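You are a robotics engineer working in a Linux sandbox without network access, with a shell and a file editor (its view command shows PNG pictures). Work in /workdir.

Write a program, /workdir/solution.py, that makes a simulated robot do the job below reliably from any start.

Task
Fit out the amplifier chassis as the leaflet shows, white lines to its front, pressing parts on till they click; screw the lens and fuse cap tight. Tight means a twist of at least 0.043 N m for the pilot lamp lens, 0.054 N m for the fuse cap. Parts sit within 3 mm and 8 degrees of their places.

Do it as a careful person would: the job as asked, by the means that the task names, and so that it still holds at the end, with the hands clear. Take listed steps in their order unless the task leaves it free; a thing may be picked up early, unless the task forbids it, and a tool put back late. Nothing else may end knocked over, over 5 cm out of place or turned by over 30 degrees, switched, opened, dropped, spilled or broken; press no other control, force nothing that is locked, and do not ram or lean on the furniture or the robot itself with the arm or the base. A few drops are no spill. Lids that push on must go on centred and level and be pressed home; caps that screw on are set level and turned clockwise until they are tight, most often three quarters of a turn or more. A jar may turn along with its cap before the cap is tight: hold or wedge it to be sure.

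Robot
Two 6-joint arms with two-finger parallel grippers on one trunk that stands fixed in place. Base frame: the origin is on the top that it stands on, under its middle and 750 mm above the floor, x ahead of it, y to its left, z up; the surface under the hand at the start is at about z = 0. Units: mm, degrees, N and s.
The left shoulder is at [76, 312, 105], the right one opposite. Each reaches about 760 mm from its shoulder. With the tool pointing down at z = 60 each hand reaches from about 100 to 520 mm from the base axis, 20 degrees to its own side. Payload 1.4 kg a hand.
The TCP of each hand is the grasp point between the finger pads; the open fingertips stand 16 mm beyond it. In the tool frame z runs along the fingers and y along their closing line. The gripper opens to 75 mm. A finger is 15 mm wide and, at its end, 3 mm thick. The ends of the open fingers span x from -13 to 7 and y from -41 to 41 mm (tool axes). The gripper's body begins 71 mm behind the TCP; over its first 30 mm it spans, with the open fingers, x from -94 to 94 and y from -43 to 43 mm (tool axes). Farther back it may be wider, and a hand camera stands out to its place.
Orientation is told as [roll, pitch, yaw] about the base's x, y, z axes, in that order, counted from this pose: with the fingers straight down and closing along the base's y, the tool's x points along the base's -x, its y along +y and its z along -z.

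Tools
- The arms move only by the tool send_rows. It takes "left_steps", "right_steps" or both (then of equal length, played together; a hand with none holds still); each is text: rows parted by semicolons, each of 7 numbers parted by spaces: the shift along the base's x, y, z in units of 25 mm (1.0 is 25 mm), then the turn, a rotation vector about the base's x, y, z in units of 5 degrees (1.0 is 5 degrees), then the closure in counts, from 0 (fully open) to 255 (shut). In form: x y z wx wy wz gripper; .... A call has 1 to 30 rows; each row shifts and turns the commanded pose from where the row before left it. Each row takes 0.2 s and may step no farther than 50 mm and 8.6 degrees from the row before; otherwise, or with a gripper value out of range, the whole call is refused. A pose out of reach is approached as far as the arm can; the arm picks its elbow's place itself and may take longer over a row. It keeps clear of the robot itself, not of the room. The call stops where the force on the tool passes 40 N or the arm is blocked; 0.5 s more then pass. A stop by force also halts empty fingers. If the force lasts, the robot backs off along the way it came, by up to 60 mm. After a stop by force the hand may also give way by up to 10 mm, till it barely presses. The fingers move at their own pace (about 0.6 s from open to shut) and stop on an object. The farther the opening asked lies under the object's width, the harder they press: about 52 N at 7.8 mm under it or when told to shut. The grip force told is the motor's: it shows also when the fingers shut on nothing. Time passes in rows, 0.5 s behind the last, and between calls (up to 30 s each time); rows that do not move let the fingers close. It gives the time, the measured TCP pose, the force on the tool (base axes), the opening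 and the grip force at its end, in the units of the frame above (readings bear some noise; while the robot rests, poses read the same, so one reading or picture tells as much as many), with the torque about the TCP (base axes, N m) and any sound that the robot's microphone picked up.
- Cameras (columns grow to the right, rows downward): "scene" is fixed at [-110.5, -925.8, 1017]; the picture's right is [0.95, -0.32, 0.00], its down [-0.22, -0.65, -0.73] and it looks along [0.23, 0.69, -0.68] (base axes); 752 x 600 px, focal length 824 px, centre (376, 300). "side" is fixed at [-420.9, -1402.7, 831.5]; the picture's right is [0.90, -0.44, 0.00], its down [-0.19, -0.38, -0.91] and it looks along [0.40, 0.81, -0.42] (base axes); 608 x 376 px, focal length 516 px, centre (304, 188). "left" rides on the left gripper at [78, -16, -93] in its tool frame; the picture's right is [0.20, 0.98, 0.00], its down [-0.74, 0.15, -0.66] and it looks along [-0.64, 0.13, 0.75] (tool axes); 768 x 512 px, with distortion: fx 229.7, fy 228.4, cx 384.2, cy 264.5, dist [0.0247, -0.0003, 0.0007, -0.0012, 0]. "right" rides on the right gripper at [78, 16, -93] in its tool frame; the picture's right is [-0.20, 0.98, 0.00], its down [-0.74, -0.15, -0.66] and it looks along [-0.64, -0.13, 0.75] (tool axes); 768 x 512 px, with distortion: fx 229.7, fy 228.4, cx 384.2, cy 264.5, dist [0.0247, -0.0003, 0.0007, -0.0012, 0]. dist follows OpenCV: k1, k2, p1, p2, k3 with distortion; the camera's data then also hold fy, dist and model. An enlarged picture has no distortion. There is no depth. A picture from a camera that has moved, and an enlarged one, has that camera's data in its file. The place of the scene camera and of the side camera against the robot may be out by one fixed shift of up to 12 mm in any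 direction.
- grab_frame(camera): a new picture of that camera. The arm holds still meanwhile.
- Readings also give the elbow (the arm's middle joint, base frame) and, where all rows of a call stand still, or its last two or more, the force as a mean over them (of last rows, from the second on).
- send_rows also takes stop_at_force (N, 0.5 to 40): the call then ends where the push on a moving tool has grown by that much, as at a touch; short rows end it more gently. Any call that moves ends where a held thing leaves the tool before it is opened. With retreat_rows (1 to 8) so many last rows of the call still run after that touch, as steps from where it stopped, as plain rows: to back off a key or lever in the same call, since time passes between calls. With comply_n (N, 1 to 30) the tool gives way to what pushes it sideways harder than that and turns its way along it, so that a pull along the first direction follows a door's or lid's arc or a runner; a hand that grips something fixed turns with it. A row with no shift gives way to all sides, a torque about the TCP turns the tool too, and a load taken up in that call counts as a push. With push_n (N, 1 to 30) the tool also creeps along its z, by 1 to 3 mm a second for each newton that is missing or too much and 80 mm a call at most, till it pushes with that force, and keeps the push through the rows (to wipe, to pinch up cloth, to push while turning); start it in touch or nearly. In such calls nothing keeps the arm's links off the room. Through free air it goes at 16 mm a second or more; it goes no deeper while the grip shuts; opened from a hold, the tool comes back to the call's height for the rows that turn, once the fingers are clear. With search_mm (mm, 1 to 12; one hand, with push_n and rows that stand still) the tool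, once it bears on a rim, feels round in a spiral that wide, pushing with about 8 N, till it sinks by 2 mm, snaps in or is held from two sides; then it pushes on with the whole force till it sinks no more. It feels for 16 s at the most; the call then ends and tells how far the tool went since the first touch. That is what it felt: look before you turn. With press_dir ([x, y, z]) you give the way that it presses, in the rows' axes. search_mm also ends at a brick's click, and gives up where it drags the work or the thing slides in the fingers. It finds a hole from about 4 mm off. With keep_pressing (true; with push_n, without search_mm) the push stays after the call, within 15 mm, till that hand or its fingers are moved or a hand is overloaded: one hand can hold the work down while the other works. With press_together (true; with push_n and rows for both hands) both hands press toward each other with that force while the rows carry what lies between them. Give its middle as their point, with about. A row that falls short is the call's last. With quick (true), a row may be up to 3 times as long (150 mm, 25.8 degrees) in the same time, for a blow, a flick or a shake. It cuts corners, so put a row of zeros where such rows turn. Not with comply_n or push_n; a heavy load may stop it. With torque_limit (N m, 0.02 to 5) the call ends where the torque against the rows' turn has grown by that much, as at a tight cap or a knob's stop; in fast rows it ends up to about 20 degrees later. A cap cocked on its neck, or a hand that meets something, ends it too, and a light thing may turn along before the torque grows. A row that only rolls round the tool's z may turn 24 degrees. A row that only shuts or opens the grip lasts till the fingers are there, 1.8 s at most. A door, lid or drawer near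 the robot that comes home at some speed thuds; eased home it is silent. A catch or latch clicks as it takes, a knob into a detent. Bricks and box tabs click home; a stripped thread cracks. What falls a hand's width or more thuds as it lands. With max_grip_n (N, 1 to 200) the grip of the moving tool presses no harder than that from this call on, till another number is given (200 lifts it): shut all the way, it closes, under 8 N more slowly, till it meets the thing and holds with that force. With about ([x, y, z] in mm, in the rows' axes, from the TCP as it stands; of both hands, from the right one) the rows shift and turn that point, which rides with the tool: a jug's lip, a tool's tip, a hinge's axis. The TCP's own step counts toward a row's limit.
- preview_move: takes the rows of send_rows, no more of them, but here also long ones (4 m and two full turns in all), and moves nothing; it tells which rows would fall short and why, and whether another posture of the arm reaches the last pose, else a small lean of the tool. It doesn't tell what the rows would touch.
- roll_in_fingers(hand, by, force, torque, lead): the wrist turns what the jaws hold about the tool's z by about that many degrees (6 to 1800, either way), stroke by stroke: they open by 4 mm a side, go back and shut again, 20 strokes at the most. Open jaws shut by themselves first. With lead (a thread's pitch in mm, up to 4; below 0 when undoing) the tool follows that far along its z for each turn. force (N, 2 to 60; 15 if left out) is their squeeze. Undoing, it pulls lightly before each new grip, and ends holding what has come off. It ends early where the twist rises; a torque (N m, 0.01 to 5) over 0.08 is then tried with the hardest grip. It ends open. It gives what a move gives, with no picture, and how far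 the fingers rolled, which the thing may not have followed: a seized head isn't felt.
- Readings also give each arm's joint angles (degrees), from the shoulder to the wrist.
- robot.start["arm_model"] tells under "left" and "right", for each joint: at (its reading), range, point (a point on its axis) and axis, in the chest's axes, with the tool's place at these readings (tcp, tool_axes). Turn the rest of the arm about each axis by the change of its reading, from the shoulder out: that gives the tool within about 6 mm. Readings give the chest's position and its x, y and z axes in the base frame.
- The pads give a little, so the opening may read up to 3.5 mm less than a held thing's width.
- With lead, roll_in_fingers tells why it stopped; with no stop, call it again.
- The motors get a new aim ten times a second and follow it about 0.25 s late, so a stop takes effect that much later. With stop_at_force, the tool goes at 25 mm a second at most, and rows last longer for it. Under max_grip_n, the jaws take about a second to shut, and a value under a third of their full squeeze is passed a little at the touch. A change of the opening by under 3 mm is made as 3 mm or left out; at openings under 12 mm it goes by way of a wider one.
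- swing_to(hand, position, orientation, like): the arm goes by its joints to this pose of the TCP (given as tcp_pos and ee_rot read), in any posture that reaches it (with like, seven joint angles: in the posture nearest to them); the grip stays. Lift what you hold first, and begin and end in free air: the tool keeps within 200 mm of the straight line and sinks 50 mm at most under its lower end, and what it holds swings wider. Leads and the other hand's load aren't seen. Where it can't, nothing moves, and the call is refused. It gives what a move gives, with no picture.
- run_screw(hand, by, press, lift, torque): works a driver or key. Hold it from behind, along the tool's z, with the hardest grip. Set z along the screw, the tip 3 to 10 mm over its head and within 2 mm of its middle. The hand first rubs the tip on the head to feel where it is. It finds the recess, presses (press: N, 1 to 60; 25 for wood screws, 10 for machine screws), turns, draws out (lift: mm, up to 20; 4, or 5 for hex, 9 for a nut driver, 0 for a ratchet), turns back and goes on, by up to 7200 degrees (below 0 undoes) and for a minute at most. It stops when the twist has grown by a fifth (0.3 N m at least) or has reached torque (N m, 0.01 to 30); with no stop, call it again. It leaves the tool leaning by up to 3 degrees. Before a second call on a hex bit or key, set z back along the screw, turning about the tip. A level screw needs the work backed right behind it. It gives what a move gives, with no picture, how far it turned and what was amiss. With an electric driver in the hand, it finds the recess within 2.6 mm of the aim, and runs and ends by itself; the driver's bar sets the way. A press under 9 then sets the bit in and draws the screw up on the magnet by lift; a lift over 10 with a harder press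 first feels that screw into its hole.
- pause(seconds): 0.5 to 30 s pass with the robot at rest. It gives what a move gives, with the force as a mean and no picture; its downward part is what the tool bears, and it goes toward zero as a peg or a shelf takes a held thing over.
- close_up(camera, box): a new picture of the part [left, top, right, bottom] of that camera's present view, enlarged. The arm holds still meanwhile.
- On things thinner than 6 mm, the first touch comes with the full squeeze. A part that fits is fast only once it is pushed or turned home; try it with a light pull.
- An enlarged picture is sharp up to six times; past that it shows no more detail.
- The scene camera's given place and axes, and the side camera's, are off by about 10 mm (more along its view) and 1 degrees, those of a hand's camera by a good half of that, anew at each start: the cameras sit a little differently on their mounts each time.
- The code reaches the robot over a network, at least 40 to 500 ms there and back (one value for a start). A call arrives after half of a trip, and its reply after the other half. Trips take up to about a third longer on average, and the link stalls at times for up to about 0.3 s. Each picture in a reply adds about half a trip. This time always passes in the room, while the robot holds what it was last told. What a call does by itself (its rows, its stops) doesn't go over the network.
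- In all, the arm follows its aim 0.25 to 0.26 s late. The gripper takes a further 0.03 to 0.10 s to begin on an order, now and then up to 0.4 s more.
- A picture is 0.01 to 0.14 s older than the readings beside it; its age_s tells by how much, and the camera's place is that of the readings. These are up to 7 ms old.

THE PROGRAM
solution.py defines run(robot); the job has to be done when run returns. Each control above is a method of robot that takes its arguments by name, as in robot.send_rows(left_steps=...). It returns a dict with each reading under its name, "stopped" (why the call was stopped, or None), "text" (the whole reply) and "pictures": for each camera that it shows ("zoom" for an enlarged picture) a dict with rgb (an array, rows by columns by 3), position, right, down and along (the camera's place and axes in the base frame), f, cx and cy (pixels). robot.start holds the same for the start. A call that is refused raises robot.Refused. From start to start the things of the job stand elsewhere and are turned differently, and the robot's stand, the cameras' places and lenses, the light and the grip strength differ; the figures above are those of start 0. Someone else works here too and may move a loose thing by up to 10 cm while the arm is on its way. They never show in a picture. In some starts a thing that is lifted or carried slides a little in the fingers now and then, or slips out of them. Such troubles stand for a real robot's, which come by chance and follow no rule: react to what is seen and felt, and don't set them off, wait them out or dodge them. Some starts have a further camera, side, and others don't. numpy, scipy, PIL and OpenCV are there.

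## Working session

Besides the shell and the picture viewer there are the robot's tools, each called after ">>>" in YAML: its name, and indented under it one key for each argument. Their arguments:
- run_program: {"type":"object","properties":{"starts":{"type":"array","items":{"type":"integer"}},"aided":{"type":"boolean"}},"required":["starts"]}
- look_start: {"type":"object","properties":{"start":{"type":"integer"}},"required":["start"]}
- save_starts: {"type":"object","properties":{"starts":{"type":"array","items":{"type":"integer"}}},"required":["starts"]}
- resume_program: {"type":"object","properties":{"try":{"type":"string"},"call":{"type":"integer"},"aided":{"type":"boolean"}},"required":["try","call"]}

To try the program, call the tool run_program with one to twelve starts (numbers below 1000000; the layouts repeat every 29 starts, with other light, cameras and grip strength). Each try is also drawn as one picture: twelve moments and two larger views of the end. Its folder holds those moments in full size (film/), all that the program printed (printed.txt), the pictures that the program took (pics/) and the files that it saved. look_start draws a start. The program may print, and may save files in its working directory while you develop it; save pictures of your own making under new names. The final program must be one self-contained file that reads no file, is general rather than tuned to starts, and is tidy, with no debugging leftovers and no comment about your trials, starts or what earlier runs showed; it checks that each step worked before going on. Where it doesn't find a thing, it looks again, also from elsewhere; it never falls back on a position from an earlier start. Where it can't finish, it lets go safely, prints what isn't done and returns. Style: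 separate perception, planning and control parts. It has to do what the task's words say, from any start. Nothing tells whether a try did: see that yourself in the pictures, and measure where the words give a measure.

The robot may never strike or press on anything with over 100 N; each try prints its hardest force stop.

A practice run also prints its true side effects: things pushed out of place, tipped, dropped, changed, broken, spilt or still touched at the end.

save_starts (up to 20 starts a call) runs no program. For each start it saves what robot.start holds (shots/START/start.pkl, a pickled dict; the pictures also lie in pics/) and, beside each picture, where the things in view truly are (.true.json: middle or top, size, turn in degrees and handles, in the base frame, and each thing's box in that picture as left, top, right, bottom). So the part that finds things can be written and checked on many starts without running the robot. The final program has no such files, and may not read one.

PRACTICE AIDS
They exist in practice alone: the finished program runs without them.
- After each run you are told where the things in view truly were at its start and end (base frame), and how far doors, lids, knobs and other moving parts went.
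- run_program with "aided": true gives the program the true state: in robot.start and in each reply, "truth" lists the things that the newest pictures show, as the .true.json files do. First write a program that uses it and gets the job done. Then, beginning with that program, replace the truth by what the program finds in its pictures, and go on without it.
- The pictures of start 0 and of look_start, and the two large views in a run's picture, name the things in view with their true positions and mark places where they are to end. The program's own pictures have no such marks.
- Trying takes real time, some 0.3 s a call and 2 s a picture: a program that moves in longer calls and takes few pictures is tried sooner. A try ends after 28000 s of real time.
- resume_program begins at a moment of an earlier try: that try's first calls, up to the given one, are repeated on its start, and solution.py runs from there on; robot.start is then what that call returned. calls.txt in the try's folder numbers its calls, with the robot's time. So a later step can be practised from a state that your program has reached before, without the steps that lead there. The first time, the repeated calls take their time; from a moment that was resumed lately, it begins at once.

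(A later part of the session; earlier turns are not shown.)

```bash
cd /workdir && cat src/j_job.py
```

```text
# ======================================================================================
# Control: taking, putting down and fitting the parts
# ======================================================================================

HOVER = 7.0
TIGHT = 0.1  # N m; well over what the lens and the cap need
SCREW_GRIP, END_GRIP, FULL_GRIP = {LENS: 18, CAP: 32}, 20, 200  # N
# How a part is rubbed over a rim, try after try: the strokes' heading, half their length, half their spread, the force.
RUBS = ((0, 7.5, 2.8, 1.5), (90, 7.5, 3.6, 1.5), (45, 9, 4.2, 0.7), (135, 9, 4.2, 2.5), (0, 9, 5.5, 1.0))


def zigzag(angle, stroke, spread):
    return [stroke * (abs((i + 2) % 8 - 4) / 2 - 1) * level(angle) + spread * (i / 13 - 1) * level(angle + 90) for i in range(27)]


class Job:
    def __init__(self, robot):
        self.cell, self.seats = Cell(robot), seats_in_order()
        self.whim, self.stumped, self.random = 0.0, 0, np.random.default_rng(0)

    # -- choosing

    def planner(self, part, seat, spare=12.0):
        cell = self.cell
        rooms = {arm: Room(cell.things(arm, part) + cell.other(arm).solids(cell.other(arm).rest_posture)) for arm in cell.arms}
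        return Planner(rooms, cell.ground, part, seat, self.whim, self.random, spare)

    def loose(self, kind):
        return [part for part in self.cell.parts if part.kind is kind and not part.fitted]

    def choose(self, seat):
        """The next move toward filling a seat."""
        self.cell.forget_mirages()
        if not self.loose(seat.kind) and not self.cell.find_missing(seat.kind):
            raise GiveUp(f"no {seat.kind.name} is to be seen")

        def planners(spare=12.0):
            return [self.planner(part, seat, spare) for part in self.loose(seat.kind)]

        def reaching(spare):
            return [planner.reach_in(endwise) for endwise in (False, True) for planner in planners(spare)]

        move = (next_move(planners()) or next_move(planners(), [Planner.nudged_free]) or next_move(reaching(12.0))
                or next_move(reaching(7.0)) or next_move(planners(), [Planner.nudged_anyhow]))
        if move is None:
            self.stumped += 1
            for part in self.loose(seat.kind):
                self.cell.look_round_for(part)
            raise (Setback if self.stumped < 6 else GiveUp)(f"no way is found to take a {seat.kind.name}")
        return move

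    def allows(self, move, tool):
        """Whether the hand that makes a move can be at a pose."""
        arm, cell = move.arm, self.cell
        clearance, q = Clearance(arm.model, Room(cell.things(arm, move.part)), move.opening), arm.model.joints(tool)
        return arm.kinematics.margin(q) > 2.5 and clearance.of_arm(q) > -1.5

    # -- taking

    def grip(self, move, harder=1.0):
        arm, kind = move.arm, move.part.kind
        endwise = move.gap == kind.length
        arm.grip(move.part, harder * (END_GRIP if endwise else SCREW_GRIP.get(kind, FULL_GRIP)))
        if not (0.85 if endwise else 0.55) * move.gap < arm.gap < max(move.gap, 2 * kind.radius) + 3:
            move.part.doubts += 2 * (arm.gap < 2)
            arm.release(move.opening)
            raise Setback(f"the fingers did not close on the {kind.name}")

    def approach(self, move):
        """Brings the hand before the part and has a close look; gives the tool's pose on the part,
        or None if the move has to be planned anew."""
        arm, part, cell = move.arm, move.part, self.cell
        back = pose(p=-way_back(part.kind, move.grip) * EZ)
        before = Part(part.kind, part.T)
        cell.rest(cell.other(arm))
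        cell.travel(arm, arm.posture(part.T @ move.grip @ back), move.opening)
        vouched, part.vouched = part.vouched, False
        if not cell.look_again(arm, part) and not vouched:
            cell.look_round_for(part)
            return None
        if move.seated and part.kind.line and not part.line_seen:
            part.line_hidden = not cell.look_for_line(arm, part)
            return None
        tool = shifted(turned(before.T, rotvec(align(before.axis, part.axis)), before.middle), part.middle - before.middle) @ move.grip
        if (norm(part.middle - before.middle) > 8 or angle_between(part.axis, before.axis) > 12
                or not self.allows(move, tool) or not self.allows(move, move.tool_at_end(inv(tool) @ part.T))):
            return None
        arm.aim = arm.read
        arm.glide(tool @ back)
        return tool

    def nudge(self, move, tool):
        """Moves a lying part with the closed fingertips."""
        arm, part, before = move.arm, move.part, move.part.middle
        part.nudged_from.append(before)
        first, *others = [shifted(tool, shift) for shift in move.stroke]
        if arm.close_in(first):
            arm.glide(*others, stride=2.0)
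        part.T = move.place
        self.cell.get_clear(arm)
        if not self.cell.look_again(arm, part):
            self.cell.look_round_for(part)
        elif norm(part.middle - before) < 3:
            part.failures.append((arm.name, tool))

    def take(self, move, tool):
        """Grips and lifts the part."""
        arm, part = move.arm, move.part
        try:
            if not arm.close_in(tool):
                raise Setback(f"the fingers met something on their way to the {part.kind.name}")
            self.grip(move)
        except Setback:
            part.failures.append((arm.name, tool))
            raise
        part.line_seen, part.line_hidden = part.line_seen and part.tilt < 30, False
        part.history.append(part.T)
        part.likeness, part.doubts = 1.0, 0
        arm.glide(*way_out(self.cell.clearance(arm), arm.tool, part), stride=6.0)

    # -- putting down

    def bring(self, move, height):
        """Carries the part to this height over its place and looks at it; gives the tool's pose for the place."""
        arm = move.arm
        self.cell.travel(arm, arm.posture(shifted(move.tool_at_end(arm.held), height * EZ)))
        self.cell.look_in_hand(arm)
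        tool = move.tool_at_end(arm.held)
        if not self.allows(move, tool):
            raise Setback(f"the {move.part.kind.name} has slid in the fingers")
        arm.aim = arm.read
        return tool

    def let_go(self, move, gently=False):
        arm = move.arm
        back = way_back(move.part.kind, inv(arm.held))
        arm.release(move.opening, gently)
        away = arm.aimed @ pose(p=-back * EZ)
        if arm.reaches(away):
            arm.glide(away)
        else:
            self.cell.get_clear(arm)

    def touch_down(self, arm, tool, deepest):
        """Aims at a pose and then ever deeper till the held part bears on something, and leaves it resting there."""
        arm.glide(tool, stride=4.0)
        for depth in range(4, deepest + 1, 4):
            before = arm.tool[2, 3]
            arm.glide(shifted(tool, -depth * EZ), stride=4.0)
            if arm.tool[2, 3] > before - 2:
                break
        arm.glide(shifted(tool, (arm.tool[2, 3] - tool[2, 3] - 0.3) * EZ))

    def park(self, move):
        self.touch_down(move.arm, self.bring(move, 14.0), 20)
        self.let_go(move, gently=True)

    def put_down(self, arm, seat):
        """Puts a held part down wherever its present hold allows."""
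        self.cell.get_clear(arm)
        self.cell.look_in_hand(arm)
        planner = self.planner(arm.part, seat).take_only_by([(arm, inv(arm.held), 0.0)])
        move = next_move([planner], (Planner.upright, Planner.laid_down))
        if move is None:
            raise Setback(f"no place is found for the {arm.part.kind.name}")
        self.park(move)

    # -- fitting

    def is_caught(self, arm, tool_at):
        """Whether something round the held part keeps it from going to and fro."""
        middle, way, ends = tool_at(arm.part.T[2, 3] + 1.2), level(heading(arm.tool[:3, 0])), []
        for side in (7, -7):
            arm.glide(shifted(middle, side * way), stride=5.0)
            ends.append(arm.part.T[:3, 3] @ way)
        arm.glide(middle, shifted(middle, -5 * EZ), stride=5.0)
        return ends[0] - ends[1] < 6.5

    def slip_past(self, arm, tool_at, seat, rim, wary):
        """Lowers the held part onto a rim and rubs it to and fro there till it sinks; gives whether it has.

        If wary, its height alone is not trusted to tell that it has sunk at once."""
        part = arm.part
        arm.glide(tool_at(rim - 7), stride=3.5)
        touch, facing = part.T[2, 3], heading(arm.tool[:3, 0])
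        sunk = (touch < rim - 4.8 and not wary) or (touch < rim - 1.8 and self.is_caught(arm, tool_at))
        for angle, stroke, spread, force in RUBS:
            if not sunk:
                arm.rub([shifted(tool_at(touch), shift) for shift in zigzag(facing + angle, stroke, spread) + [0 * EX]], force)
                sunk = part.T[2, 3] < touch - 2.7 or (part.T[2, 3] < rim - 1.8 and self.is_caught(arm, tool_at))
        return (sunk or self.is_caught(arm, tool_at)) and norm((part.T[:3, 3] - seat.place)[:2]) < part.kind.radius + 2

    def press_home(self, arm, tool_at, seat):
        """Presses ever harder till the part clicks; gives whether it has."""
        for force in (12, 20, 28, 35, 41, 47):
            if arm.clicked or not arm.press(arm.posture(tool_at(arm.part.T[2, 3])), force):
                break
        arm.glide(tool_at(max(arm.part.T[2, 3], seat.home)))
        return arm.clicked

    def sweep(self, move, tool, seat):
        """How far the open hand can turn about a seat's axis from a pose, backward and forward."""
        arm = move.arm
        hand = Clearance(arm.model, Room(self.cell.things(arm, move.part)), move.opening - 4)

        def free(angle):
            T = turned(tool, angle * EZ, seat.place)
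            return arm.kinematics.margin(arm.model.joints(T)) > 5 and hand.of_hand(T) > min(hand.of_hand(tool) - 0.5, 2.0)

        first, last = (next((angle for angle in range(0, 240 * way, 4 * way) if not free(angle + 4 * way)), 240 * way) for way in (1, -1))
        if first - last < 36:
            raise Setback(f"there is no room to turn the {move.part.kind.name}")
        return first, last

    def screw(self, move, tool_at, seat):
        """Turns the part clockwise, stroke by stroke, till it is tight; gives whether it is."""
        arm, part = move.arm, move.part
        start = arm.part.T[2, 3]
        first, last = self.sweep(move, tool_at(seat.home + 1), seat)
        angle, done = 0.0, 0.0

        def height(done):
            return max(start - seat.lead * done / 360, seat.home)

        def at(angle, done, over=0.0):
            return turned(tool_at(height(done) + over), angle * EZ, seat.place)

        while done < 2400:
            stops = 0
            while angle > last + 8 and stops < 2:
                push = -4.0 if done < 300 else -2.0
                stopped = arm.twist([at(a, done + angle - a, push) for a in np.arange(angle - 6, last - 1, -6)], TIGHT)
                turn = (angle - heading((arm.tool @ inv(tool_at(0)))[:3, 0]) + 30) % 360 - 30
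                angle, done = angle - turn, done + turn
                if not stopped:
                    break
                stops = stops + 1 if turn < 20 else 1
            arm.glide(at(angle, done))
            if stops == 2:
                return done > 300
            arm.release(move.opening - 4)
            arm.glide(*[at(a, done, 3.0) for a in np.linspace(angle, first, math.ceil((first - angle) / 8.2) + 1)], at(first, done))
            arm.settle(at(first, done), 1.0, 2)
            part.T, angle = seat.pose(height(done)), first
            self.grip(move, 1 if done < 1400 else 1.5)
        return False

    def lower(self, arm, tool_at, seat):
        self.touch_down(arm, tool_at(seat.home), 4)
        return arm.part.T[2, 3] < seat.home + 4

    def make_fast(self, move, tool_at, seat):
        if seat.lead:
            return self.screw(move, tool_at, seat)
        return (self.press_home if seat.pressed else self.lower)(move.arm, tool_at, seat)

    def is_stuck(self, arm, tool_at):
        """Pulls lightly at the held part; gives whether it stays where it is."""
        height = arm.part.T[2, 3]
        arm.glide(tool_at(height + 8), stride=3.0)
        if arm.part.T[2, 3] > height + 3:
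            return False
        arm.glide(tool_at(height))
        return True

    def grip_anew(self, move, tool_at):
        """Lets a part that is wedged on its seat right itself, and grips it again."""
        arm, part = move.arm, move.part
        arm.release(arm.gap + 6)
        arm.settle(tool_at(part.T[2, 3]))
        self.grip(move)

    def fit(self, move, seat):
        """Brings the held part to its seat and makes it fast there."""
        arm, part = move.arm, move.part
        if seat.lead:
            back = self.sweep(move, move.tool_at_end(arm.held), seat)[0]
            move.place = turned(move.place, (back - 4) * EZ, seat.place)
        for wary in (seat.lead > 0, True):
            tool = self.bring(move, seat.clear + HOVER - seat.home)
            if part.kind.line and not part.line_seen:
                raise Setback(f"the {part.kind.name}'s white line is not to be seen")

            def tool_at(height):
                return shifted(tool, (height - seat.home) * EZ)

            arm.glide(tool_at(seat.clear + 3))
            arm.settle(tool_at(seat.clear + 3))
            arm.clicked = False
            fast = all(self.slip_past(arm, tool_at, seat, rim, wary) for rim in seat.rims) and self.make_fast(move, tool_at, seat)
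            if not fast and self.is_stuck(arm, tool_at):
                self.grip_anew(move, tool_at)
                fast = self.make_fast(move, tool_at, seat) or (part.T[2, 3] < seat.home + 2.5 and self.is_stuck(arm, tool_at))
            if fast:
                self.let_go(move)
                part.T, part.fitted = pose(rot(EZ * heading(part.T[:3, 0])), seat.pose(seat.home)[:3, 3]), True
                return self.check(arm, part)
            self.draw_off(arm, tool_at, seat)
        part.line_seen = False
        raise Setback(f"the {part.kind.name} does not go onto the {seat.name}")

    def draw_off(self, arm, tool_at, seat):
        """Lifts the held part off a seat that it has not gone home on."""
        for pull in (0, 12, 24):
            arm.glide(tool_at(seat.clear + HOVER + pull), stride=4.0)
            if arm.part.T[2, 3] > seat.clear - 2:
                return
        arm.glide(tool_at(arm.part.T[2, 3]))
        arm.release(arm.gap + 12)
        raise GiveUp(f"the {seat.kind.name} is stuck on the {seat.name}, but not home")

    def check(self, arm, part):
        """Sees that a part has stayed on its seat; it counts as loose again if it is found elsewhere."""
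        cell = self.cell
        if find_in_place(part, [cell.look_at(arm, part)]):
            return
        for lean in LEANS[1:]:
            if cell.aim(arm, part.middle, 190, lean) and find_in_place(part, [cell.look_at(arm, part)]):
                return
        known = list(cell.parts)
        cell.look_round_for(part)
        if not any(other.kind is part.kind and norm(other.middle - part.middle) > 12 for other in cell.parts if other not in known):
            cell.parts = known

    # -- the whole job

    def recover(self, seat):
        """Gets both hands empty and into free air after a setback."""
        for arm in self.cell.arms:
            part = arm.part
            if part and arm.gap < 0.5 * arm.held_gap:
                arm.part = None
                self.cell.look_round_for(part)
            elif part:
                self.put_down(arm, seat)
            else:
                self.cell.get_clear(arm)

    def fill(self, seat):
        self.whim, self.stumped, troubled = 0.0, 0, False
        for _ in range(24):
            try:
                if troubled:
                    self.recover(seat)
                troubled = False
                move = self.choose(seat)
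                tool = self.approach(move)
                if tool is None:
                    self.whim += 0.2
                elif move.stroke is not None:
                    self.nudge(move, tool)
                else:
                    self.take(move, tool)
                    self.fit(move, seat) if move.seated else self.park(move)
                if move.part.fitted and move.part in self.cell.parts:
                    return
            except Setback as setback:
                print(f"{seat.kind.name}: {setback}")
                self.whim, troubled = self.whim + 0.7, True
        raise GiveUp(f"the {seat.kind.name} could not be fitted")

    def run(self):
        self.cell.unfold()
        for arm in self.cell.arms:
            self.cell.survey(arm)
        for arm in self.cell.arms:
            self.cell.complete_survey(arm)
        while self.seats:
            self.fill(self.seats[0])
            self.seats.pop(0)

    def drop_off(self, arm):
        """Lowers the held part straight down onto whatever is there, and lets go."""
        self.touch_down(arm, arm.tool, 200)
        arm.release(arm.gap + 12)
        arm.glide(shifted(arm.aimed, 30 * EZ))

    def finish(self):
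        """Lets go safely of what is still held, and takes the hands away."""
        for arm in self.cell.arms:
            steps = [lambda: arm.part and self.put_down(arm, self.seats[0]), lambda: arm.part and self.drop_off(arm),
                     lambda: self.cell.rest(arm)]
            for step in steps:
                try:
                    step()
                except Setback as setback:
                    print(f"While clearing away: {setback}.")


def run(robot):
    cv2.setNumThreads(1)
    job = Job(robot)
    try:
        job.run()
    except (Setback, GiveUp) as reason:
        print(f"Stopped: {reason}.")
    finally:
        job.finish()
    print("Not done: " + "; ".join(f"{seat.kind.name} on the {seat.name}" for seat in job.seats) if job.seats else "All parts are fitted.")
```

```bash
cd /workdir && cat src/h_arm.py src/i_cell.py
```

```text
# ======================================================================================
# Control: one arm. Its joints are soft, so it is told poses through its model, and presses
# by aiming beyond what it touches.
# ======================================================================================


class Setback(Exception):
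    """A step did not go as it should."""


class GiveUp(Exception):
    """The job cannot go on."""


def closure_for(gap):
    return int(np.clip(round(255 * (1 - gap / OPEN)), 0, 255))


class Arm:
    BENCH_GUESS = vec(260.0, 120.0, 0.0)

    def __init__(self, robot, name):
        self.robot, self.name = robot, name
        self.kinematics = Kinematics(robot.start["arm_model"][name], robot.start["chest position"])
        self.model = ArmModel(self.kinematics, self.BENCH_GUESS)
        self.rest_posture = vec(50.0 * self.kinematics.sign_of_side, -28.0, 108.0, 80.0, 0.0, 0.0)
        self.closure, self.play, self.q, self.clicked = 0, 0.0, None, False
        self.part, self.held, self.held_gap = None, None, 0.0
        self._note(robot.start)
        self.aim = self.read

    def _note(self, reply):
        self.reply = reply
        self.read = pose_from_reading(reply[f"{self.name}_tcp_pos"], reply[f"{self.name}_ee_rot"])
        q = self.kinematics.inverse(self.read)
        self._note_swing(self.kinematics.from_reading(reply[f"{self.name}_joint angles"]) if np.isnan(q).any() else q)
        self.gap = reply[f"{self.name}_finger_gap"]
        self.clicked |= bool(re.search(r"heard:.*(snap|click)", reply["text"]))
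        if self.part:
            self.part.T = self.tool @ self.held

    def _note_swing(self, q):
        if self.q is not None:
            self.play = float(np.clip(self.play + (q[0] - self.q[0]) / 0.15, -1, 1))
        self.q = q

    @property
    def tool(self):
        """Where the tool truly is."""
        return self.model.tool(self.q, self.play)

    @property
    def aimed(self):
        """Where the tool would truly be if it touched nothing."""
        q = self.kinematics.inverse(self.aim)
        return self.tool if np.isnan(q).any() else self.model.tool(q, self.play)

    @property
    def foot(self):
        return self.model.on_bench(self.kinematics.base * (1, 1, 0))

    @property
    def load(self):
        """The held part as balls in the tool frame."""
        return Part(self.part.kind, self.held).balls() if self.part else None

    def solids(self, q=None):
        """The arm as an obstacle for the other one, with the room that the robot keeps round it."""
        (shoulder, elbow, wrist, root), T = self.model.chain(self.q if q is None else q)
        return [post(shoulder + 60 * EZ, 85), rod(shoulder, elbow, 80), rod(elbow, wrist, 80), rod(wrist, root, 80),
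                Solid(T @ pose(p=(5, 0, -110)), (140, 100, 90)), Solid(T @ pose(p=(-35, 0, -12)), (75, 80, 48))]

    def stand_solids(self):
        """The arm's own foot, and the mast that stands between the arms."""
        x, y, _ = self.foot
        mast = self.model.on_bench(vec(-20, 0, 0)) * (1, 1, 0)
        return [block((x - 52, x + 52, y - 118, y + 118), 35.0), post(vec(x, y, 130), 58), post(mast + 700 * EZ, 86)]

    def reaches(self, T, margin=-2.0):
        return self.kinematics.margin(self.model.joints(T, self.play)) > margin

    def posture(self, T):
        if not self.reaches(T):
            raise Setback(f"a pose is out of the {self.name} arm's reach")
        return self.model.joints(T, self.play)

    def _row(self, A, B):
        step = np.concatenate([(B[:3, 3] - A[:3, 3]) / 25.0, rotvec(B[:3, :3] @ A[:3, :3].T) / 5.0])
        return " ".join(f"{v:.4f}" for v in step) + f" {self.closure}"

    def _send(self, aims, **options):
        """Steps through these aims, given as the motors read them; gives why it has not got there, if so."""
        for first in range(0, len(aims), 30):
            poses = [self.aim] + aims[first:first + 30]
            rows = "; ".join(self._row(A, B) for A, B in zip(poses, poses[1:]))
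            try:
                self._note(self.robot.send_rows(**{f"{self.name}_steps": rows}, **options))
            except self.robot.Refused as refusal:
                raise Setback(f"a move was refused: {refusal}")
            stopped = self.reply["stopped"]
            self.aim = self.read if stopped else poses[-1]
            if self.part and (stopped or self.gap < 0.5 * self.held_gap):
                self._note(self.robot.pause(seconds=0.5))
                if self.gap < 0.5 * self.held_gap:
                    raise Setback(f"the {self.part.kind.name} has left the fingers")
            if stopped or "out of reach" in self.reply["text"]:
                return stopped or "a pose is out of its reach"
        return None

    def _send_all(self, aims, **options):
        stopped = self._send(aims, **options)
        if stopped:
            raise Setback(f"the {self.name} arm was stopped: {stopped}")

    def follow(self, path, stride=42.0):
        """Goes through a path of postures in free air, slowing down at its corners."""
        aims, self.aim = [], self.read
        for a, b in zip(path, path[1:]):
            fine = [self.kinematics.forward(q) for q in np.linspace(a, b, 17)]
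            gaps = np.array([pose_gap(A, B) for A, B in zip(fine, fine[1:])]).max(0) * 16
            count = math.ceil(max(gaps[0] / stride, gaps[1] / 8.2, 0.01))
            pace = np.concatenate([[0.35], np.ones(count - 1), [0.45, 0.2]])
            aims += [self.kinematics.forward(a + (b - a) * share) for share in np.cumsum(pace) / pace.sum()]
            self._note_swing(b)
        self._send_all(aims)
        if pose_gap(self.read, self.aim)[0] > 22:
            raise Setback(f"the {self.name} arm is held up")

    def _pressing(self, q, force):
        """The joints to aim for, so that the held part's foot, stopped at a posture, presses straight down."""
        return np.clip(self.kinematics.pressing(q, self.held[:3, 3], force), self.kinematics.low + 1, self.kinematics.high - 1)

    def _aims(self, poses, stride, force=0.0):
        """The aims along straight lines through true poses, at most a stride apart."""
        aims = [self.aim]
        for q in map(self.posture, poses):
            A, B = aims[-1], self.kinematics.forward(self._pressing(q, force) if force else q)
            distance, angle = pose_gap(A, B)
            count = math.ceil(max(distance / stride, angle / 8.4, 0.01))
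            aims += [blend(A, B, (i + 1) / count) for i in range(count)]
        return aims[1:]

    def glide(self, *poses, stride=8.0):
        self._send_all(self._aims(poses, stride))

    def rub(self, poses, force):
        """Draws the held part's foot over a surface with this force, or more where the arm is stiff,
        and ends bearing on it a little harder."""
        q, forward = self.posture(poses[-1]), self.kinematics.forward
        give = max(forward(q)[2, 3] - forward(self._pressing(q, 1.0))[2, 3], 0.7)
        self._send_all(self._aims(poses, 9.0, force * max(1, 2 / give)) + [forward(self._pressing(q, max(5, 7 / give)))])

    def close_in(self, T, last=8.0):
        """Goes straight to a pose, and makes up for its lag before the last stretch; gives whether nothing held it up."""
        near = blend(T, self.tool, min(last / (pose_gap(T, self.tool)[0] + 1e-6), 0.6))
        for goal, within in ((near, 12.0), (T, 6.0)):
            self.aim = self.read
            self.glide(goal)
            if pose_gap(self.tool, goal)[0] > within:
                return False
        self.settle(T, 1.6, 1)
        return pose_gap(self.tool, T)[0] < 4

    def twist(self, poses, torque):
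        """Turns through true poses; gives whether this much torque has stopped it."""
        stopped = self._send(self._aims(poses, 12.0), torque_limit=torque)
        if stopped and "torque" not in stopped:
            raise Setback(f"the {self.name} arm was stopped: {stopped}")
        return bool(stopped)

    def settle(self, T, within=0.8, tries=3):
        """Corrects what the soft joints leave over; only for use in free air."""
        for _ in range(tries):
            if max(pose_gap(self.tool, T)) < within:
                break
            self.aim = self.read
            self.glide(T, stride=6.0)

    def press(self, q, force):
        """Presses the held part's foot straight down on what has stopped it at a posture; False if it is cut short."""
        start = self.kinematics.inverse(self.aim)
        goal = self._pressing(q, force)
        count = math.ceil(np.abs(goal - start).max() / 0.8 + 0.01)
        return not self._send([self.kinematics.forward(step) for step in np.linspace(start, goal, count + 1)[1:]])

    def set_gap(self, gap, force=200):
        self.closure = closure_for(gap)
        self._send([self.aim], max_grip_n=force)

    def grip(self, part, force):
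        """Closes the fingers on a part, which comes to lie midway between them."""
        self.set_gap(0, force)
        held = Part(part.kind, inv(self.tool) @ part.T)
        if abs(held.axis[1]) > 0.7:
            touch, R = held.middle, align(held.axis, held.axis * EY)
        else:
            touch, R = held.at((10 * EZ - held.at(0)) @ held.axis), align(held.axis, held.axis * (1, 0, 1))
        self.held = pose(R @ held.T[:3, :3], touch * (1, 0, 1) + R @ (held.at(0) - touch))
        self.part, self.held_gap = part, self.gap

    def release(self, gap, gently=False):
        """Opens the fingers; gently, they first let the part come to rest between them."""
        self.part = None
        if gently:
            self.set_gap(self.gap + 4.5)
        self.set_gap(gap)

    def picture(self, box=None):
        """A picture from the hand's camera, or an enlarged part of it, with the lens's true pose."""
        if box is None:
            reply = self.robot.grab_frame(camera=self.name)
        else:
            reply = self.robot.close_up(camera=self.name, box=[int(round(b)) for b in box])
        view = View(reply["pictures"]["zoom" if box is not None else self.name])
        view.shot = Shot(self.q, self.play, inv(self.read) @ view.T)
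        view.past_fingers = view.shot.lens[:3, :3].T @ vec(1.0, 0.0, 0.62)
        view.T, view.gap = self.model.camera(view.shot), self.gap
        return view


# ======================================================================================
# Control: both arms on the bench. Moves them clear of everything and looks for the parts.
# ======================================================================================

TIP_WINDOW = (256, 165, 512, 336)

# For each arm: where it looks to learn its errors (target, lean of the view, heading of the hand),
# where it then looks for parts, the area that this covers and the parts that are laid out there.
SIGHTS = {"left": [((0, 120, 59), (0, 0), None), ((-20, 280, 20), (0, 0), 70), ((0, 60, 59), (0, 0.3), -100),
                   ((-30, 180, 59), (0.2, 0), -80)],
          "right": [((-20, -170, 59), (0, 0), None), ((-30, -150, 59), (0, -0.2), 130), ((-30, -190, 40), (0, 0), -20)]}
UNDER_TRAY = ((160, 435), (-1.3, -0.25))
LOOKS = {"left": [((-40, 290), (0, 0)), ((-40, 410), (0, 0)), ((0, 510), (0, -0.2)), ((60, 430), (0, 0)),
                  ((130, 460), (-0.2, -0.1)), ((130, 300), (-0.2, 0)), ((50, 290), (0, 0)), ((0, 360), (-0.5, 0)), UNDER_TRAY],
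         "right": [((-105, -130), (-0.15, 0)), ((-80, -220), (0, 0)), ((-60, -310), (0, 0)), ((-60, -430), (0, 0)),
                   ((50, -450), (0, 0)), ((50, -370), (0, 0)), ((50, -270), (0, 0))]}
AREAS = {"left": [(-125, 190, 205, 550)], "right": [(-135, 125, -520, -205), (-135, -90, -205, -60)]}
LAID_OUT = {"left": [POWER, RECTIFIER, CAPACITOR, PREAMP], "right": [SHIELD, LENS, CAP, BLACK_KNOB, RED_KNOB]}
LEANS = ((0, 0), (-0.6, 0), (0, 0.5), (0, -0.5))


class Cell:
    """The two arms with what is known of the bench."""

    def __init__(self, robot):
        self.arms = [Arm(robot, "left"), Arm(robot, "right")]
        self.edges, self.ground = bench_edges(), Ground()
        self.parts, self.mirages, self.leaflet = [], [], None
        self.unseen = {"left": [block(AREAS["left"][0], 88.0)], "right": [block(AREAS["right"][0], 65.0)]}
        self.last_seen = {kind: vec(*np.reshape(AREAS[side][0], (2, 2)).mean(1), 0) for side in AREAS for kind in LAID_OUT[side]}
        self.last_seen[FUSE], self.fuse = FUSE_STAND, Part(FUSE, pose(p=FUSE_STAND * (1, 1, 0) + MAT_TOP * EZ))

    def other(self, arm):
        return self.arms[1 - self.arms.index(arm)]

    def things(self, arm, without=None):
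        """What stands on the bench round an arm."""
        solids = floors() + fixtures() + furniture() + [leaflet_solid(self.leaflet)] + arm.stand_solids()
        return solids + [solid for part in self.parts if part is not without for solid in part.solids()]

    def clearance(self, arm, gap=0.0):
        room = Room(self.things(arm, arm.part) + self.unseen[arm.name] + self.other(arm).solids())
        return Clearance(arm.model, room, max(gap, arm.gap), arm.load)

    def get_clear(self, arm):
        """Draws the hand straight away from whatever is close to it."""
        arm.aim = arm.read
        arm.glide(way_clear(self.clearance(arm), arm.q), stride=6.0)

    def travel(self, arm, goal, gap=None):
        """Takes an arm to a posture by a clear path, with its fingers going to a gap on the way."""
        clearance = self.clearance(arm, gap or 0.0)
        for margin in (16.0, 10.0, 6.0):
            if clearance.of_arm(arm.q) < 2 or margin < 16:
                self.get_clear(arm)
            path = plan_path(clearance, arm.q, goal, margin)
            if path:
                arm.closure = arm.closure if gap is None else closure_for(gap)
                return arm.follow(path)
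        raise Setback(f"the {arm.name} arm finds no clear path")

    def rest(self, arm):
        if np.abs(arm.q - arm.rest_posture).max() > 6:
            self.travel(arm, arm.rest_posture)

    def aim(self, arm, target, distance, lean=(0, 0), heading_wanted=None):
        """Brings the camera over a target, leaning toward the arm's foot as far as it has to; False if it cannot."""
        clearance, blocked = self.clearance(arm, OPEN), 0
        home = unit((arm.foot - target) * (1, 1, 0))
        for farther in (1.0, 1.12, 1.3):
            for inward in (0.0, 0.15, 0.3, -0.15, 0.5, 0.75, -0.3, 1.0, 1.4):
                eye = target + farther * distance * unit(vec(*lean, 1) + inward * home)
                posture = viewpoint(clearance, arm.q, eye, target, heading_wanted=heading_wanted)
                if posture is not None and blocked < 2:
                    try:
                        self.travel(arm, posture, OPEN)
                        return True
                    except Setback:
                        blocked += 1
        return False

    def overview(self, arm):
        """A whole picture, placed by the bench's edges where it shows enough of them."""
        view = arm.picture()
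        view.placed = locate_camera(arm.model, view.shot, view, self.edges, Room(self.things(arm)))
        return view

    def enlarged(self, arm, whole, target, zoom):
        half = vec(whole.width, whole.height) / (2 * zoom)
        middle = np.clip(whole.project(target), half, (whole.width, whole.height) - half)
        return arm.picture([*(middle - half), *(middle + half)])

    def scan_of(self, arm, whole, view, target, without=None):
        """Makes an enlarged picture ready, placed like the whole one that was taken with it."""
        view.T = whole.T @ inv(whole.shot.lens) @ view.shot.lens
        view.tool = view.T @ inv(arm.model.lens(view.shot))
        balls = hand_balls(round(view.gap), arm.kinematics.sign_of_side)
        view.hand = np.column_stack([apply(view.tool, balls[:, :3]), balls[:, 3]])
        return Scan(view, Room(self.things(arm, without)), norm(view.eye - target))

    def look_at(self, arm, part):
        """A close picture of a part from where the arm is."""
        whole = self.overview(arm)
        if part is arm.part:
            part.T = arm.tool @ arm.held
        return self.scan_of(arm, whole, self.enlarged(arm, whole, part.middle, 2.5), part.middle, part)

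    def look_again(self, arm, part):
        """Brings a resting part's pose up to date from where the arm is; False if it is not there."""
        return find_again(part, self.look_at(arm, part), self.ground, [other for other in self.parts if other is not part])

    def look_in_hand(self, arm):
        """Brings the held part's pose up to date; gives whether it has slid."""
        scan = self.look_at(arm, arm.part)
        arm.part.T = scan.view.tool @ arm.held
        slid = find_in_hand(arm.part, scan.view.tool, scan)
        arm.held = inv(scan.view.tool) @ arm.part.T
        return slid

    def look_for_line(self, arm, part):
        """Looks at a standing part from one side after another till its white line shows; gives whether it has."""
        for turn in (0, 90, 180, 270, 45, 135, 225, 315):
            side = level(heading(part.T[:3, 0]) + turn)
            if not part.line_seen and self.aim(arm, part.middle, 190, 0.7 * side[:2]):
                self.look_again(arm, part)
        return part.line_seen

    def unfold(self):
        """Draws both hands in and up from where they start, before anything is known of the bench."""
        for arm in self.arms:
            arm.follow([arm.q, vec(arm.q[0], *arm.rest_posture[1:5], arm.q[5])])

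    def find_bench(self, arm):
        side = arm.kinematics.sign_of_side
        for swing, shoulder, roll in ((-8, -20, 0), (-28, -15, -25), (-50, -3, -50), (10, -18, 10), (-35, -12, 20), (-58, 3, -30)):
            if side > 0 or swing < -40:
                arm.follow([arm.q, vec(side * swing, shoulder, 82 - shoulder, 83, 0, side * roll)])
                if self.overview(arm).placed:
                    return
        raise Setback("the chassis was not found")

    def survey(self, arm):
        """Lets an arm learn its errors, and finds the parts at its end of the bench."""
        self.find_bench(arm)
        tips, wholes, pictures, calibrated = [], [], [], False
        sights = [(vec(*target), 215, lean, facing) for target, lean, facing in SIGHTS[arm.name]]
        looks = [(vec(*target, 15), 238, lean, None) for target, lean in LOOKS[arm.name]]
        for number, (target, *how) in enumerate(sights + looks):
            if not self.aim(arm, target, *how):
                continue
            whole = self.overview(arm)
            wholes += [whole] * whole.placed
            if self.leaflet is None and len(wholes) >= 3:
                self.leaflet = locate_leaflet(wholes)
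            if number >= len(sights):
                pictures.append((whole, self.enlarged(arm, whole, target, 2.0), target))
            if not calibrated:
                tips = tips[-5:] + [arm.picture(TIP_WINDOW)]
                calibrated = len(tips) == 6 and locate_fingertips(arm.model, tips, arm.gap)
        if not calibrated:
            raise Setback(f"the {arm.name} camera does not show its fingertips")
        for whole, _, _ in pictures:
            place_again(arm.model, whole, self.edges, Room(self.things(arm)))
        scans = [self.scan_of(arm, *picture) for picture in pictures]
        self.parts += find_parts({kind: kind.count for kind in LAID_OUT[arm.name]}, AREAS[arm.name], scans, self.ground)
        self.notice_fuse(scans)
        self.unseen[arm.name] = []
        self.rest(arm)

    def notice_fuse(self, scans):
        """The fuse is too thin to be told at once from other things, but its stand is where it is to be expected."""
        if self.missing()[FUSE] and is_in_stand(self.fuse) and find_in_place(self.fuse, scans):
            self.parts.append(self.fuse)

    def complete_survey(self, arm):
        """Looks from other sides for the parts that are still missing at an arm's end of the bench."""
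        for kind in LAID_OUT[arm.name]:
            while self.missing()[kind] and self.search(kind, self.last_seen[kind], 190, LEANS[1:2]):
                pass
        if self.missing()[FUSE] and arm.name == "left":
            self.search(FUSE, FUSE_STAND, 0, LEANS[1:])

    def missing(self):
        return {kind: kind.count - sum(part.kind is kind for part in self.parts) for kind in KINDS}

    def search(self, kind, near, within=np.inf, leans=((0, 0),)):
        """Looks for a missing part in ever wider circles round a place; gives whether it was found."""
        missing = self.missing()[kind]
        for usual in leans:
            looks = [(spot, usual) for spot in [near[:2], *itertools.product((-170, -60, 40, 140), range(-550, 551, 110))]] + [UNDER_TRAY]
            for spot, lean in sorted(looks, key=lambda look: norm(near[:2] - look[0])):
                if norm(near[:2] - spot) <= within:
                    self.scour(vec(*spot, 0), lean)
                if self.missing()[kind] < missing:
                    return True
        return False

    def find_missing(self, kind):
        """Searches the whole bench for a part. Mirages get a new chance only if it is nowhere else."""
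        if self.mirages and self.search(kind, self.last_seen[kind]):
            return True
        self.mirages = []
        return self.search(kind, self.last_seen[kind], leans=LEANS)

    def forget_mirages(self):
        """Sets aside what has never shown clearly, and has more than once not been there."""
        for part in [part for part in self.parts if part.doubts >= 3 and part.likeness < CERTAIN]:
            self.parts.remove(part)
            self.mirages.append(part)

    def scour(self, spot, lean):
        """Looks round a spot for all the parts that are missing."""
        arm = min(self.arms, key=lambda arm: norm(arm.foot - spot))
        target = spot + (self.ground.under(spot) + 10) * EZ
        self.rest(self.other(arm))
        if not self.aim(arm, target, 235, lean):
            return
        whole = self.overview(arm)
        scan = self.scan_of(arm, whole, self.enlarged(arm, whole, target, 2.0), target)
        for balls in [part.balls() for part in self.parts + self.mirages] + [fixture_balls()]:
            scan.cover(balls)
        self.notice_fuse([scan])
        x0, x1, y0, y1 = square(spot, 100)
        found = find_parts(self.missing(), [(x0, min(x1, 205), y0, y1)], [scan], self.ground, self.parts)
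        self.parts += found
        for part in found:
            if part.likeness < CERTAIN and not self.confirms(arm, part):
                self.parts.remove(part)

    def confirms(self, arm, part):
        """Whether a part that has been seen from where the camera is shows from another side too."""
        seen_from, looks = unit(apply(arm.tool, CAMERA_AT) - part.middle), 0
        for lean in LEANS + (UNDER_TRAY[1],):
            if looks < 2 and angle_between(vec(*lean, 1), seen_from) > 14 and self.aim(arm, part.middle, 185, lean):
                if self.look_again(arm, part):
                    return True
                looks += 1
        return looks == 0

    def look_round_for(self, part):
        """Forgets a part that is not where it was thought to be, and looks for it near there."""
        self.parts.remove(part)
        self.last_seen[part.kind], known = part.middle, list(self.parts)
        self.search(part.kind, part.middle, 170)
        for found in [other for other in self.parts if other.kind is part.kind and other not in known][:1]:
            found.history, found.failures, found.nudged_from = part.history, part.failures, part.nudged_from
            found.vouched = norm(found.middle - part.middle) < 4
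            found.doubts = part.doubts + (not found.vouched)
```

```bash
cd /workdir && cat src/f_paths.py src/a3_parts.py
```

```text
# ======================================================================================
# Planning: the arm's shape, clear paths and places to look from
# ======================================================================================

OPEN = 75.0
LINK_RADIUS = 41.0


def finger_edge(z):
    """The x of a finger's sloping edge; its straight edge is at x = 7 and its tip at z = 16."""
    return np.interp(z, (-50, -40, -20, 0, 8, 16), (-95, -68, -44, -24, -13, -8))


@functools.lru_cache(maxsize=None)
def hand_balls(gap, side):
    """Balls (x, y, z, radius in the tool frame) that fill the fingers, the gripper and its camera."""
    balls = []
    for z in (15.5, 10, 4, -3, -11, -20, -30, -41, -53):
        r = np.interp(z, (-55, -30, -10, 0, 7, 16), (22, 13, 8, 5.5, 4.4, 3)) / 2
        far = finger_edge(z)
        for x in np.linspace(7 - r, far + r, 1 + math.ceil((7 - far - 2 * r) / max(5, 1.6 * r))):
            balls += [(x, s * (gap / 2 + r), z, r) for s in (1, -1)]
    wide = max(45, gap / 2 + 25) - 12
    balls += [(x, y, -77, 12.5) for x in np.linspace(-83, -5, 5) for y in np.linspace(-wide, wide, 6)]
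    balls += [(-44, 0, z, 31) for z in (-105, -130, -155, -178)]
    balls += [(-15 + 93 * t, -16 * side * t, -118, 10) for t in np.linspace(0, 1, 7)]
    return np.array(balls + [(88, -16 * side, -103, 20)], float)


@functools.lru_cache(maxsize=None)
def hand_groups(gap, closed_gap, side):
    """The hand's balls and its closed fingertips in groups of neighbours.

    The balls are made the larger the farther they are from the fingertips."""
    closed = hand_balls(closed_gap, side)
    balls = np.concatenate([hand_balls(gap, side), closed[closed[:, 2] > 0]])
    balls[:, 3] += 0.03 * np.maximum(np.hypot(balls[:, 0], balls[:, 2] - 8) - 15, 0)
    groups = [balls]
    while len(groups) < 16:
        group = groups.pop(int(np.argmax([np.ptp(g[:, :3], axis=0).max() * len(g) ** 0.5 for g in groups])))
        along = group[:, np.ptp(group[:, :3], axis=0).argmax()]
        groups += [group[along <= along.mean()], group[along > along.mean()]]
    return np.array([np.resize(group, (max(map(len, groups)), 4)) for group in groups])


class Clearance:
    """How far an arm, with its fingers at a gap and a load (balls in the tool frame), keeps from a room."""

    LEVERS = np.radians(vec(430, 430, 380, 260, 190, 110))

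    def __init__(self, model, room, gap, load=None):
        self.model, self.room = model, room
        self.balls = hand_balls(round(gap), model.kinematics.sign_of_side)
        if load is not None:
            self.balls = np.concatenate([self.balls, load])

    def of_hand(self, T):
        return float((self.room.distances(apply(T, self.balls[:, :3])).min(1) - self.balls[:, 3]).min())

    def of_arm(self, q):
        (shoulder, elbow, wrist, root), T = self.model.chain(q)
        links = np.concatenate([np.linspace(elbow, wrist, 6, endpoint=False), apply(T, self.model.kinematics.wrist_points(q))])
        clear = self.room.distances(np.concatenate([apply(T, self.balls[:, :3]), links])).min(1)
        clear -= np.concatenate([self.balls[:, 3], np.full(len(links), LINK_RADIUS)])
        return float(min(clear.min(), 3.5 * self.model.kinematics.folding_margin(q), (root - shoulder) @ level(q[0]) - 45))

    def travel(self, a, b):
        """About the farthest that any point of the hand goes between two postures."""
        return norm((b - a) * self.LEVERS)


def plan_path(clearance, start, goal, margin=16.0):
    """Postures from start to goal, clear of the room between each and the next; None if none are found.

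    Close to either end the path may come as near to things as that end does."""
    ends = [(q, min(clearance.of_arm(q) - 1.0, margin)) for q in (start, goal)]

    def spare(q):
        wanted = min([margin] + [clear + 0.2 * clearance.travel(q, end) for end, clear in ends])
        return clearance.of_arm(q) - wanted

    def reach(a, b):
        """How much of the way from a to b is free."""
        length, done = clearance.travel(a, b), 0.0
        room = spare(a)
        while done < length:
            ahead = min(length, done + max(7.0, 0.8 * room))
            room = spare(a + (b - a) * ahead / length)
            if room < 0:
                return done / length
            done = ahead
        return 1.0

    if reach(start, goal) == 1.0:
        return [start, goal]
    random = np.random.default_rng(0)
    kinematics = clearance.model.kinematics
    low = np.maximum(np.minimum(start, goal) - (25, 35, 45, 50, 30, 50), kinematics.low + 5)
    high = np.minimum(np.maximum(start, goal) + (25, 12, 20, 20, 30, 50), kinematics.high - 5)
    trees = [[[start]], [[goal]]]
    ceiling = max(kinematics.forward(start)[2, 3], kinematics.forward(goal)[2, 3], 140.0) + 40
    for attempt in range(500):
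        target, tips = min(random.uniform(low, high, (8, 6)), key=lambda q: max(kinematics.forward(q)[2, 3], ceiling + attempt / 2)), []
        for tree in trees[::1 if attempt % 2 else -1]:
            branch = min(tree, key=lambda path: clearance.travel(path[-1], target))
            share = reach(branch[-1], target)
            if share == 0:
                break
            target = branch[-1] + (target - branch[-1]) * (share if share == 1 else 0.85 * share)
            tree.append(branch + [target])
            tips.append(share)
        if len(tips) == 2 and tips[1] == 1.0:
            return shorten(trees[0][-1] + trees[1][-1][-2::-1], clearance, reach, random)
    return None


def shorten(path, clearance, reach, random):
    """Drops corners of a path and draws the others in, as far as it stays clear."""
    for attempt in range(12):
        i = 1
        while i < len(path) - 1:
            before, corner, after = path[i - 1:i + 2]
            if attempt % 4 == 0 and reach(before, after) == 1.0:
                del path[i]
                continue
            middle = before + (after - before) * random.uniform(0.2, 0.8)
            drawn = corner + (middle - corner) * random.uniform(0.0, 0.7, 6)
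            if reach(before, drawn) == 1.0 and reach(drawn, after) == 1.0:
                path[i] = drawn
            i += 1
    return path


def way_clear(clearance, q):
    """Where the tool gets farthest from things by a short straight move, without first coming nearer to them."""
    model, kinematics = clearance.model, clearance.model.kinematics
    tool, start = model.tool(q), clearance.of_arm(q)
    best, merit = tool, min(start, 18.0)
    for main in (-tool[:3, 2], EZ):
        for way in [main] + [unit(main + aside * level(a)) for aside in (0.35, 1.0, 4.0) for a in range(0, 360, 45)]:
            for far in range(5, 76, 5):
                T = shifted(tool, far * way)
                posture = model.joints(T)
                if kinematics.margin(posture) < min(kinematics.margin(q), 1.0) or clearance.of_arm(posture) < min(start, 4.0) - 1.2:
                    break
                worth = min(clearance.of_arm(posture), 18.0) - far / 40 - 2 * norm(way - main)
                best, merit = max((best, merit), (T, worth), key=lambda option: option[1])
    return best


def way_out(clearance, tool, part, rise=25.0):
    """The tool's poses that lift a part it has just gripped, drawing it out sideways first if that is clearer."""
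    if part.tilt < 60:
        return [shifted(tool, rise * part.axis)]

    def squeeze(aside):
        steps = [aside * share for share in (0.3, 0.6, 1)] + [aside + rise * share * EZ for share in (0.2, 0.5, 1)]
        return sum(max(0.0, 1.5 - clearance.of_hand(shifted(tool, step))) for step in steps) + norm(aside) / 20

    aside = min([0 * EZ] + [far * level(a) + 0.5 * EZ for far in (5, 12, 25, 38, 50) for a in range(0, 360, 30)], key=squeeze)
    return [shifted(tool, aside), shifted(tool, aside + rise * EZ)]


def tool_turns(tilts, yaw_step):
    """Orientations of the tool: pointing down or leaning by these angles, at every heading."""
    leans = [rot(level(a) * tilt) for tilt in tilts for a in range(0, 360, 45 if tilt else 360)]
    return np.array([lean @ rot(EZ * yaw) @ TOOL_DOWN for lean in leans for yaw in range(0, 360, yaw_step)])


LOOKING_TURNS = tool_turns((0, 10, 20, 30, 42), 15)


def viewpoint(clearance, now, eye, target, margin=22.0, heading_wanted=None):
    """A clear posture, close to the present one, with the camera at eye and the target well in its picture."""
    model = clearance.model
    lens = vec(CAMERA_AT[0], -16 * model.kinematics.sign_of_side, CAMERA_AT[2])
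    way = unit(target - eye) @ LOOKING_TURNS
    down = np.degrees(np.arctan2(-way[:, 0], way[:, 2]))
    across = np.degrees(np.arcsin(way[:, 1]))
    off_centre = np.hypot((down - 14) / 9, across / 22)
    poses = np.array([pose(R, eye - R @ lens) for R in LOOKING_TURNS[off_centre < 1]]).reshape(-1, 4, 4)
    postures = model.rough_joints(poses)
    cost = np.linalg.norm((postures - now) * clearance.LEVERS, axis=1) + 110 * off_centre[off_centre < 1]
    if heading_wanted is not None:
        cost += 8 * np.abs(wrap(np.degrees(np.arctan2(-poses[:, 1, 0], -poses[:, 0, 0])) - heading_wanted))
    reached = model.kinematics.margin(postures) > 5
    return next((q for q in postures[reached][np.argsort(cost[reached])][:40] if clearance.of_arm(q) > margin), None)


# ======================================================================================
# The parts. Each is round about its own z, which starts at its foot; its x points to its
# white line, if it has one.
# ======================================================================================


class Kind:
    """outline: (height, radius, material) corners from the middle of the foot round to the middle of the top.

    glass: the clear bulb's ends and radius.
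    line: the white line's stretches, each with two ends as (height, radius), how far from its middle
    it is white and where it no longer is, and its contrast.
    droop: the slope of its axis as it lies."""

    def __init__(self, name, count, outline, glass=None, line=(), droop=0.0):
        self.name, self.count, self.outline, self.glass, self.line, self.droop = name, count, outline, glass, line, droop
        self.length = outline[-1][0]
        self.radius = max([r for _, r, _ in outline] + [glass[2] if glass else 0.0])
        self.pins = max([(0.0, 0.0)] + [(h, r) for h, r, material in outline if material == "pins"])

    def girth(self, heights):
        """The radius that fingers would meet at these heights."""
        steps = [h + 1e-3 * i for i, (h, _, _) in enumerate(self.outline)]
        radii = np.interp(heights, steps, [r for _, r, _ in self.outline], 0, 0)
        if self.glass:
            radii = np.where((heights > self.glass[0]) & (heights < self.glass[1]), self.glass[2], radii)
        return radii


def octal_tube(name, count, base, top):
    outline = [(0, 9.5, "pins"), (12, 9.5, "pins"), (12, 16, base), (32.5, 16, base), (32.5, 8.5, base),
               (36, 8.5, "anode"), (36, 13.1, "mica"), (37, 13.1, "mica"), (37, 8.5, "mica"), (top - 13.4, 8.5, "anode"),
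               (top - 8, 8.5, "glass"), (top - 8, 14.2, "mirror"), (top - 4, 12, "mirror"), (top, 0, "mirror")]
    return Kind(name, count, outline, (32.5, top - 8, 14.2), [((15, 16.2), (28, 16.2), 0.85, 3.0, 1.0)], 1.8 / (top - 40.5))


def knob(name, count, colour):
    outline = [(0, 3.3, "hole"), (0, 11.35, colour), (2.5, 11.35, colour), (2.5, 9.25, colour), (16.5, 9.25, colour),
               (18.1, 8.25, colour), (18.1, 0, colour)]
    return Kind(name, count, outline, line=[((18.5, 1), (18.5, 7.6), 0.6, 1.56, 0.7)], droop=0.15)


POWER = octal_tube("power tube", 2, "black", 76.7)
RECTIFIER = octal_tube("rectifier", 1, "red", 86.2)
CAPACITOR = Kind("capacitor", 1, [(0, 9.5, "pins"), (12, 9.5, "pins"), (12, 16, "black"), (65.4, 16, "blue"),
                                  (65.4, 14.4, "blue"), (67.4, 14.4, "metal"), (67.4, 0, "metal")],
                 line=[((18, 16.1), (60.5, 16.1), 0.85, 3.0, 1.3), ((67.6, 4), (67.6, 12), 0.85, 3.0, 0.15)])
PREAMP = Kind("preamp tube", 3, [(0, 6, "pins"), (7.5, 6, "pins"), (11.3, 6.2, "glass"), (11.3, 9.1, "mica"), (12.3, 9.1, "mica"),
                                 (12.3, 6.2, "mica"), (42.7, 6.2, "anode"), (48.2, 6.2, "glass"), (48.2, 10.1, "mirror"),
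                                 (52.1, 8.7, "mirror"), (54.1, 3, "mirror"), (56.6, 0, "mirror")], (7.5, 48.2, 10.1))
SHIELD = Kind("shield", 3, [(0, 13.1, "black"), (61.5, 13.1, "steel"), (63, 12.9, "metal"),
                            (63, 4.5, "metal"), (63, 0, "hole")])
FUSE = Kind("fuse", 1, [(0, 3.1, "mirror"), (7, 3.1, "mirror"), (25, 3, "cream"), (32, 3.1, "mirror"), (32, 0, "mirror")])
LENS = Kind("pilot lamp lens", 1, [(0, 9.6, "mirror"), (8, 9.6, "mirror"), (8, 7.6, "metal"), (12.2, 6.4, "amber"),
                                   (15, 4, "amber"), (15, 0, "amber")])
CAP = Kind("fuse cap", 1, [(0, 7, "hole"), (0, 10.3, "black"), (23, 10.3, "black"), (25, 9.3, "black"), (25, 0, "black")])
BLACK_KNOB = knob("black knob", 3, "black")
RED_KNOB = knob("red knob", 2, "red")
KINDS = [POWER, RECTIFIER, CAPACITOR, PREAMP, SHIELD, FUSE, LENS, CAP, BLACK_KNOB, RED_KNOB]


class Part:
    """A part at a pose. line_seen: its x truly points to its white line, rather than to where that is likely."""

    def __init__(self, kind, T, score=0.0):
        self.kind, self.T, self.score = kind, T, score
        self.line_seen, self.line_hidden, self.fitted = False, False, False
        self.history = []  # the poses that it has been taken from
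        self.failures = []  # each arm's name and pose that have failed to get it
        self.nudged_from = []
        self.likeness, self.doubts = 1.0, 0  # how well it has shown at best, and how often it has not been there
        self.vouched = False  # it has just been found in the same place from two sides

    @property
    def axis(self):
        return self.T[:3, 2]

    @property
    def tilt(self):
        return angle_between(self.axis, EZ)

    def at(self, height):
        return self.T[:3, 3] + height * self.axis

    @property
    def middle(self):
        return self.at(self.kind.length / 2)

    def bands(self):
        pins, radius = self.kind.pins
        return [(0.0, pins, radius)] * (pins > 0) + [(pins, self.kind.length, self.kind.radius)]

    def solids(self):
        return [rod(self.at(low), self.at(high), radius) for low, high, radius in self.bands()]

    def balls(self):
        """Balls (x, y, z, radius) that roughly fill the part."""
        balls = []
        for low, high, radius in self.bands():
            r = min(radius, (high - low) / 2)
            rim = [(radius - r) * self.T[:3, :3] @ level(a) for a in range(0, 360, 60 if r < radius else 360)]
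            for z in np.linspace(low + 0.7 * r, high - 0.7 * r, math.ceil((high - low) / (1.2 * r))):
                balls += [(*(self.at(z) + out), r) for out in rim]
        return np.array(balls)


def placed(kind, middle, axis, front=EX, score=0.0):
    return Part(kind, pose(frame_on_axis(axis, front), middle - unit(axis) * kind.length / 2), score)


# ======================================================================================
# The job, in the leaflet's order
# ======================================================================================


class Seat:
    """Where a part goes. The heights are those of the part's foot: clear of everything, on each rim
    that it has to slip past, and home. It is then pressed, screwed (by this lead a turn) or just left."""

    def __init__(self, name, kind, place, clear, rims, home, pressed=False, lead=0.0):
        self.name, self.kind, self.place = name, kind, place * (1, 1, 0)
        self.clear, self.rims, self.home, self.pressed, self.lead = clear, rims, home, pressed, lead

    def pose(self, height):
        """The part's pose at a height, with its white line to the front."""
        return pose(rot(180 * EZ), self.place + height * EZ)


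def seats_in_order():
    octal = zip(("first power socket", "second power socket", "rectifier socket", "capacitor socket"),
                (POWER, POWER, RECTIFIER, CAPACITOR), OCTAL_SOCKETS)
    knobs = (RED_KNOB, BLACK_KNOB, BLACK_KNOB, BLACK_KNOB, RED_KNOB)
    return ([Seat(name, kind, place, 73, [73], 61, pressed=True) for name, kind, place in octal]
            + [Seat(f"preamp socket {i + 1}", PREAMP, p, 67.2, [67.2], 60, pressed=True) for i, p in enumerate(NOVAL_SOCKETS)]
            + [Seat(f"preamp tube {i + 1}", SHIELD, p, 116, [112, 67.2], 59.5, pressed=True) for i, p in enumerate(NOVAL_SOCKETS)]
            + [Seat("fuse holder", FUSE, FUSE_HOLDER, 79, [79], 59),
               Seat("pilot lamp", LENS, PILOT_STUD, 68, [68], 59.5, lead=1.0),
               Seat("fuse holder", CAP, FUSE_HOLDER, 91, [79], 70.5, lead=1.5)]
            + [Seat(f"shaft {i + 1}", kind, p, 72, [72], 61, pressed=True) for i, (kind, p) in enumerate(zip(knobs, SHAFTS))])
```

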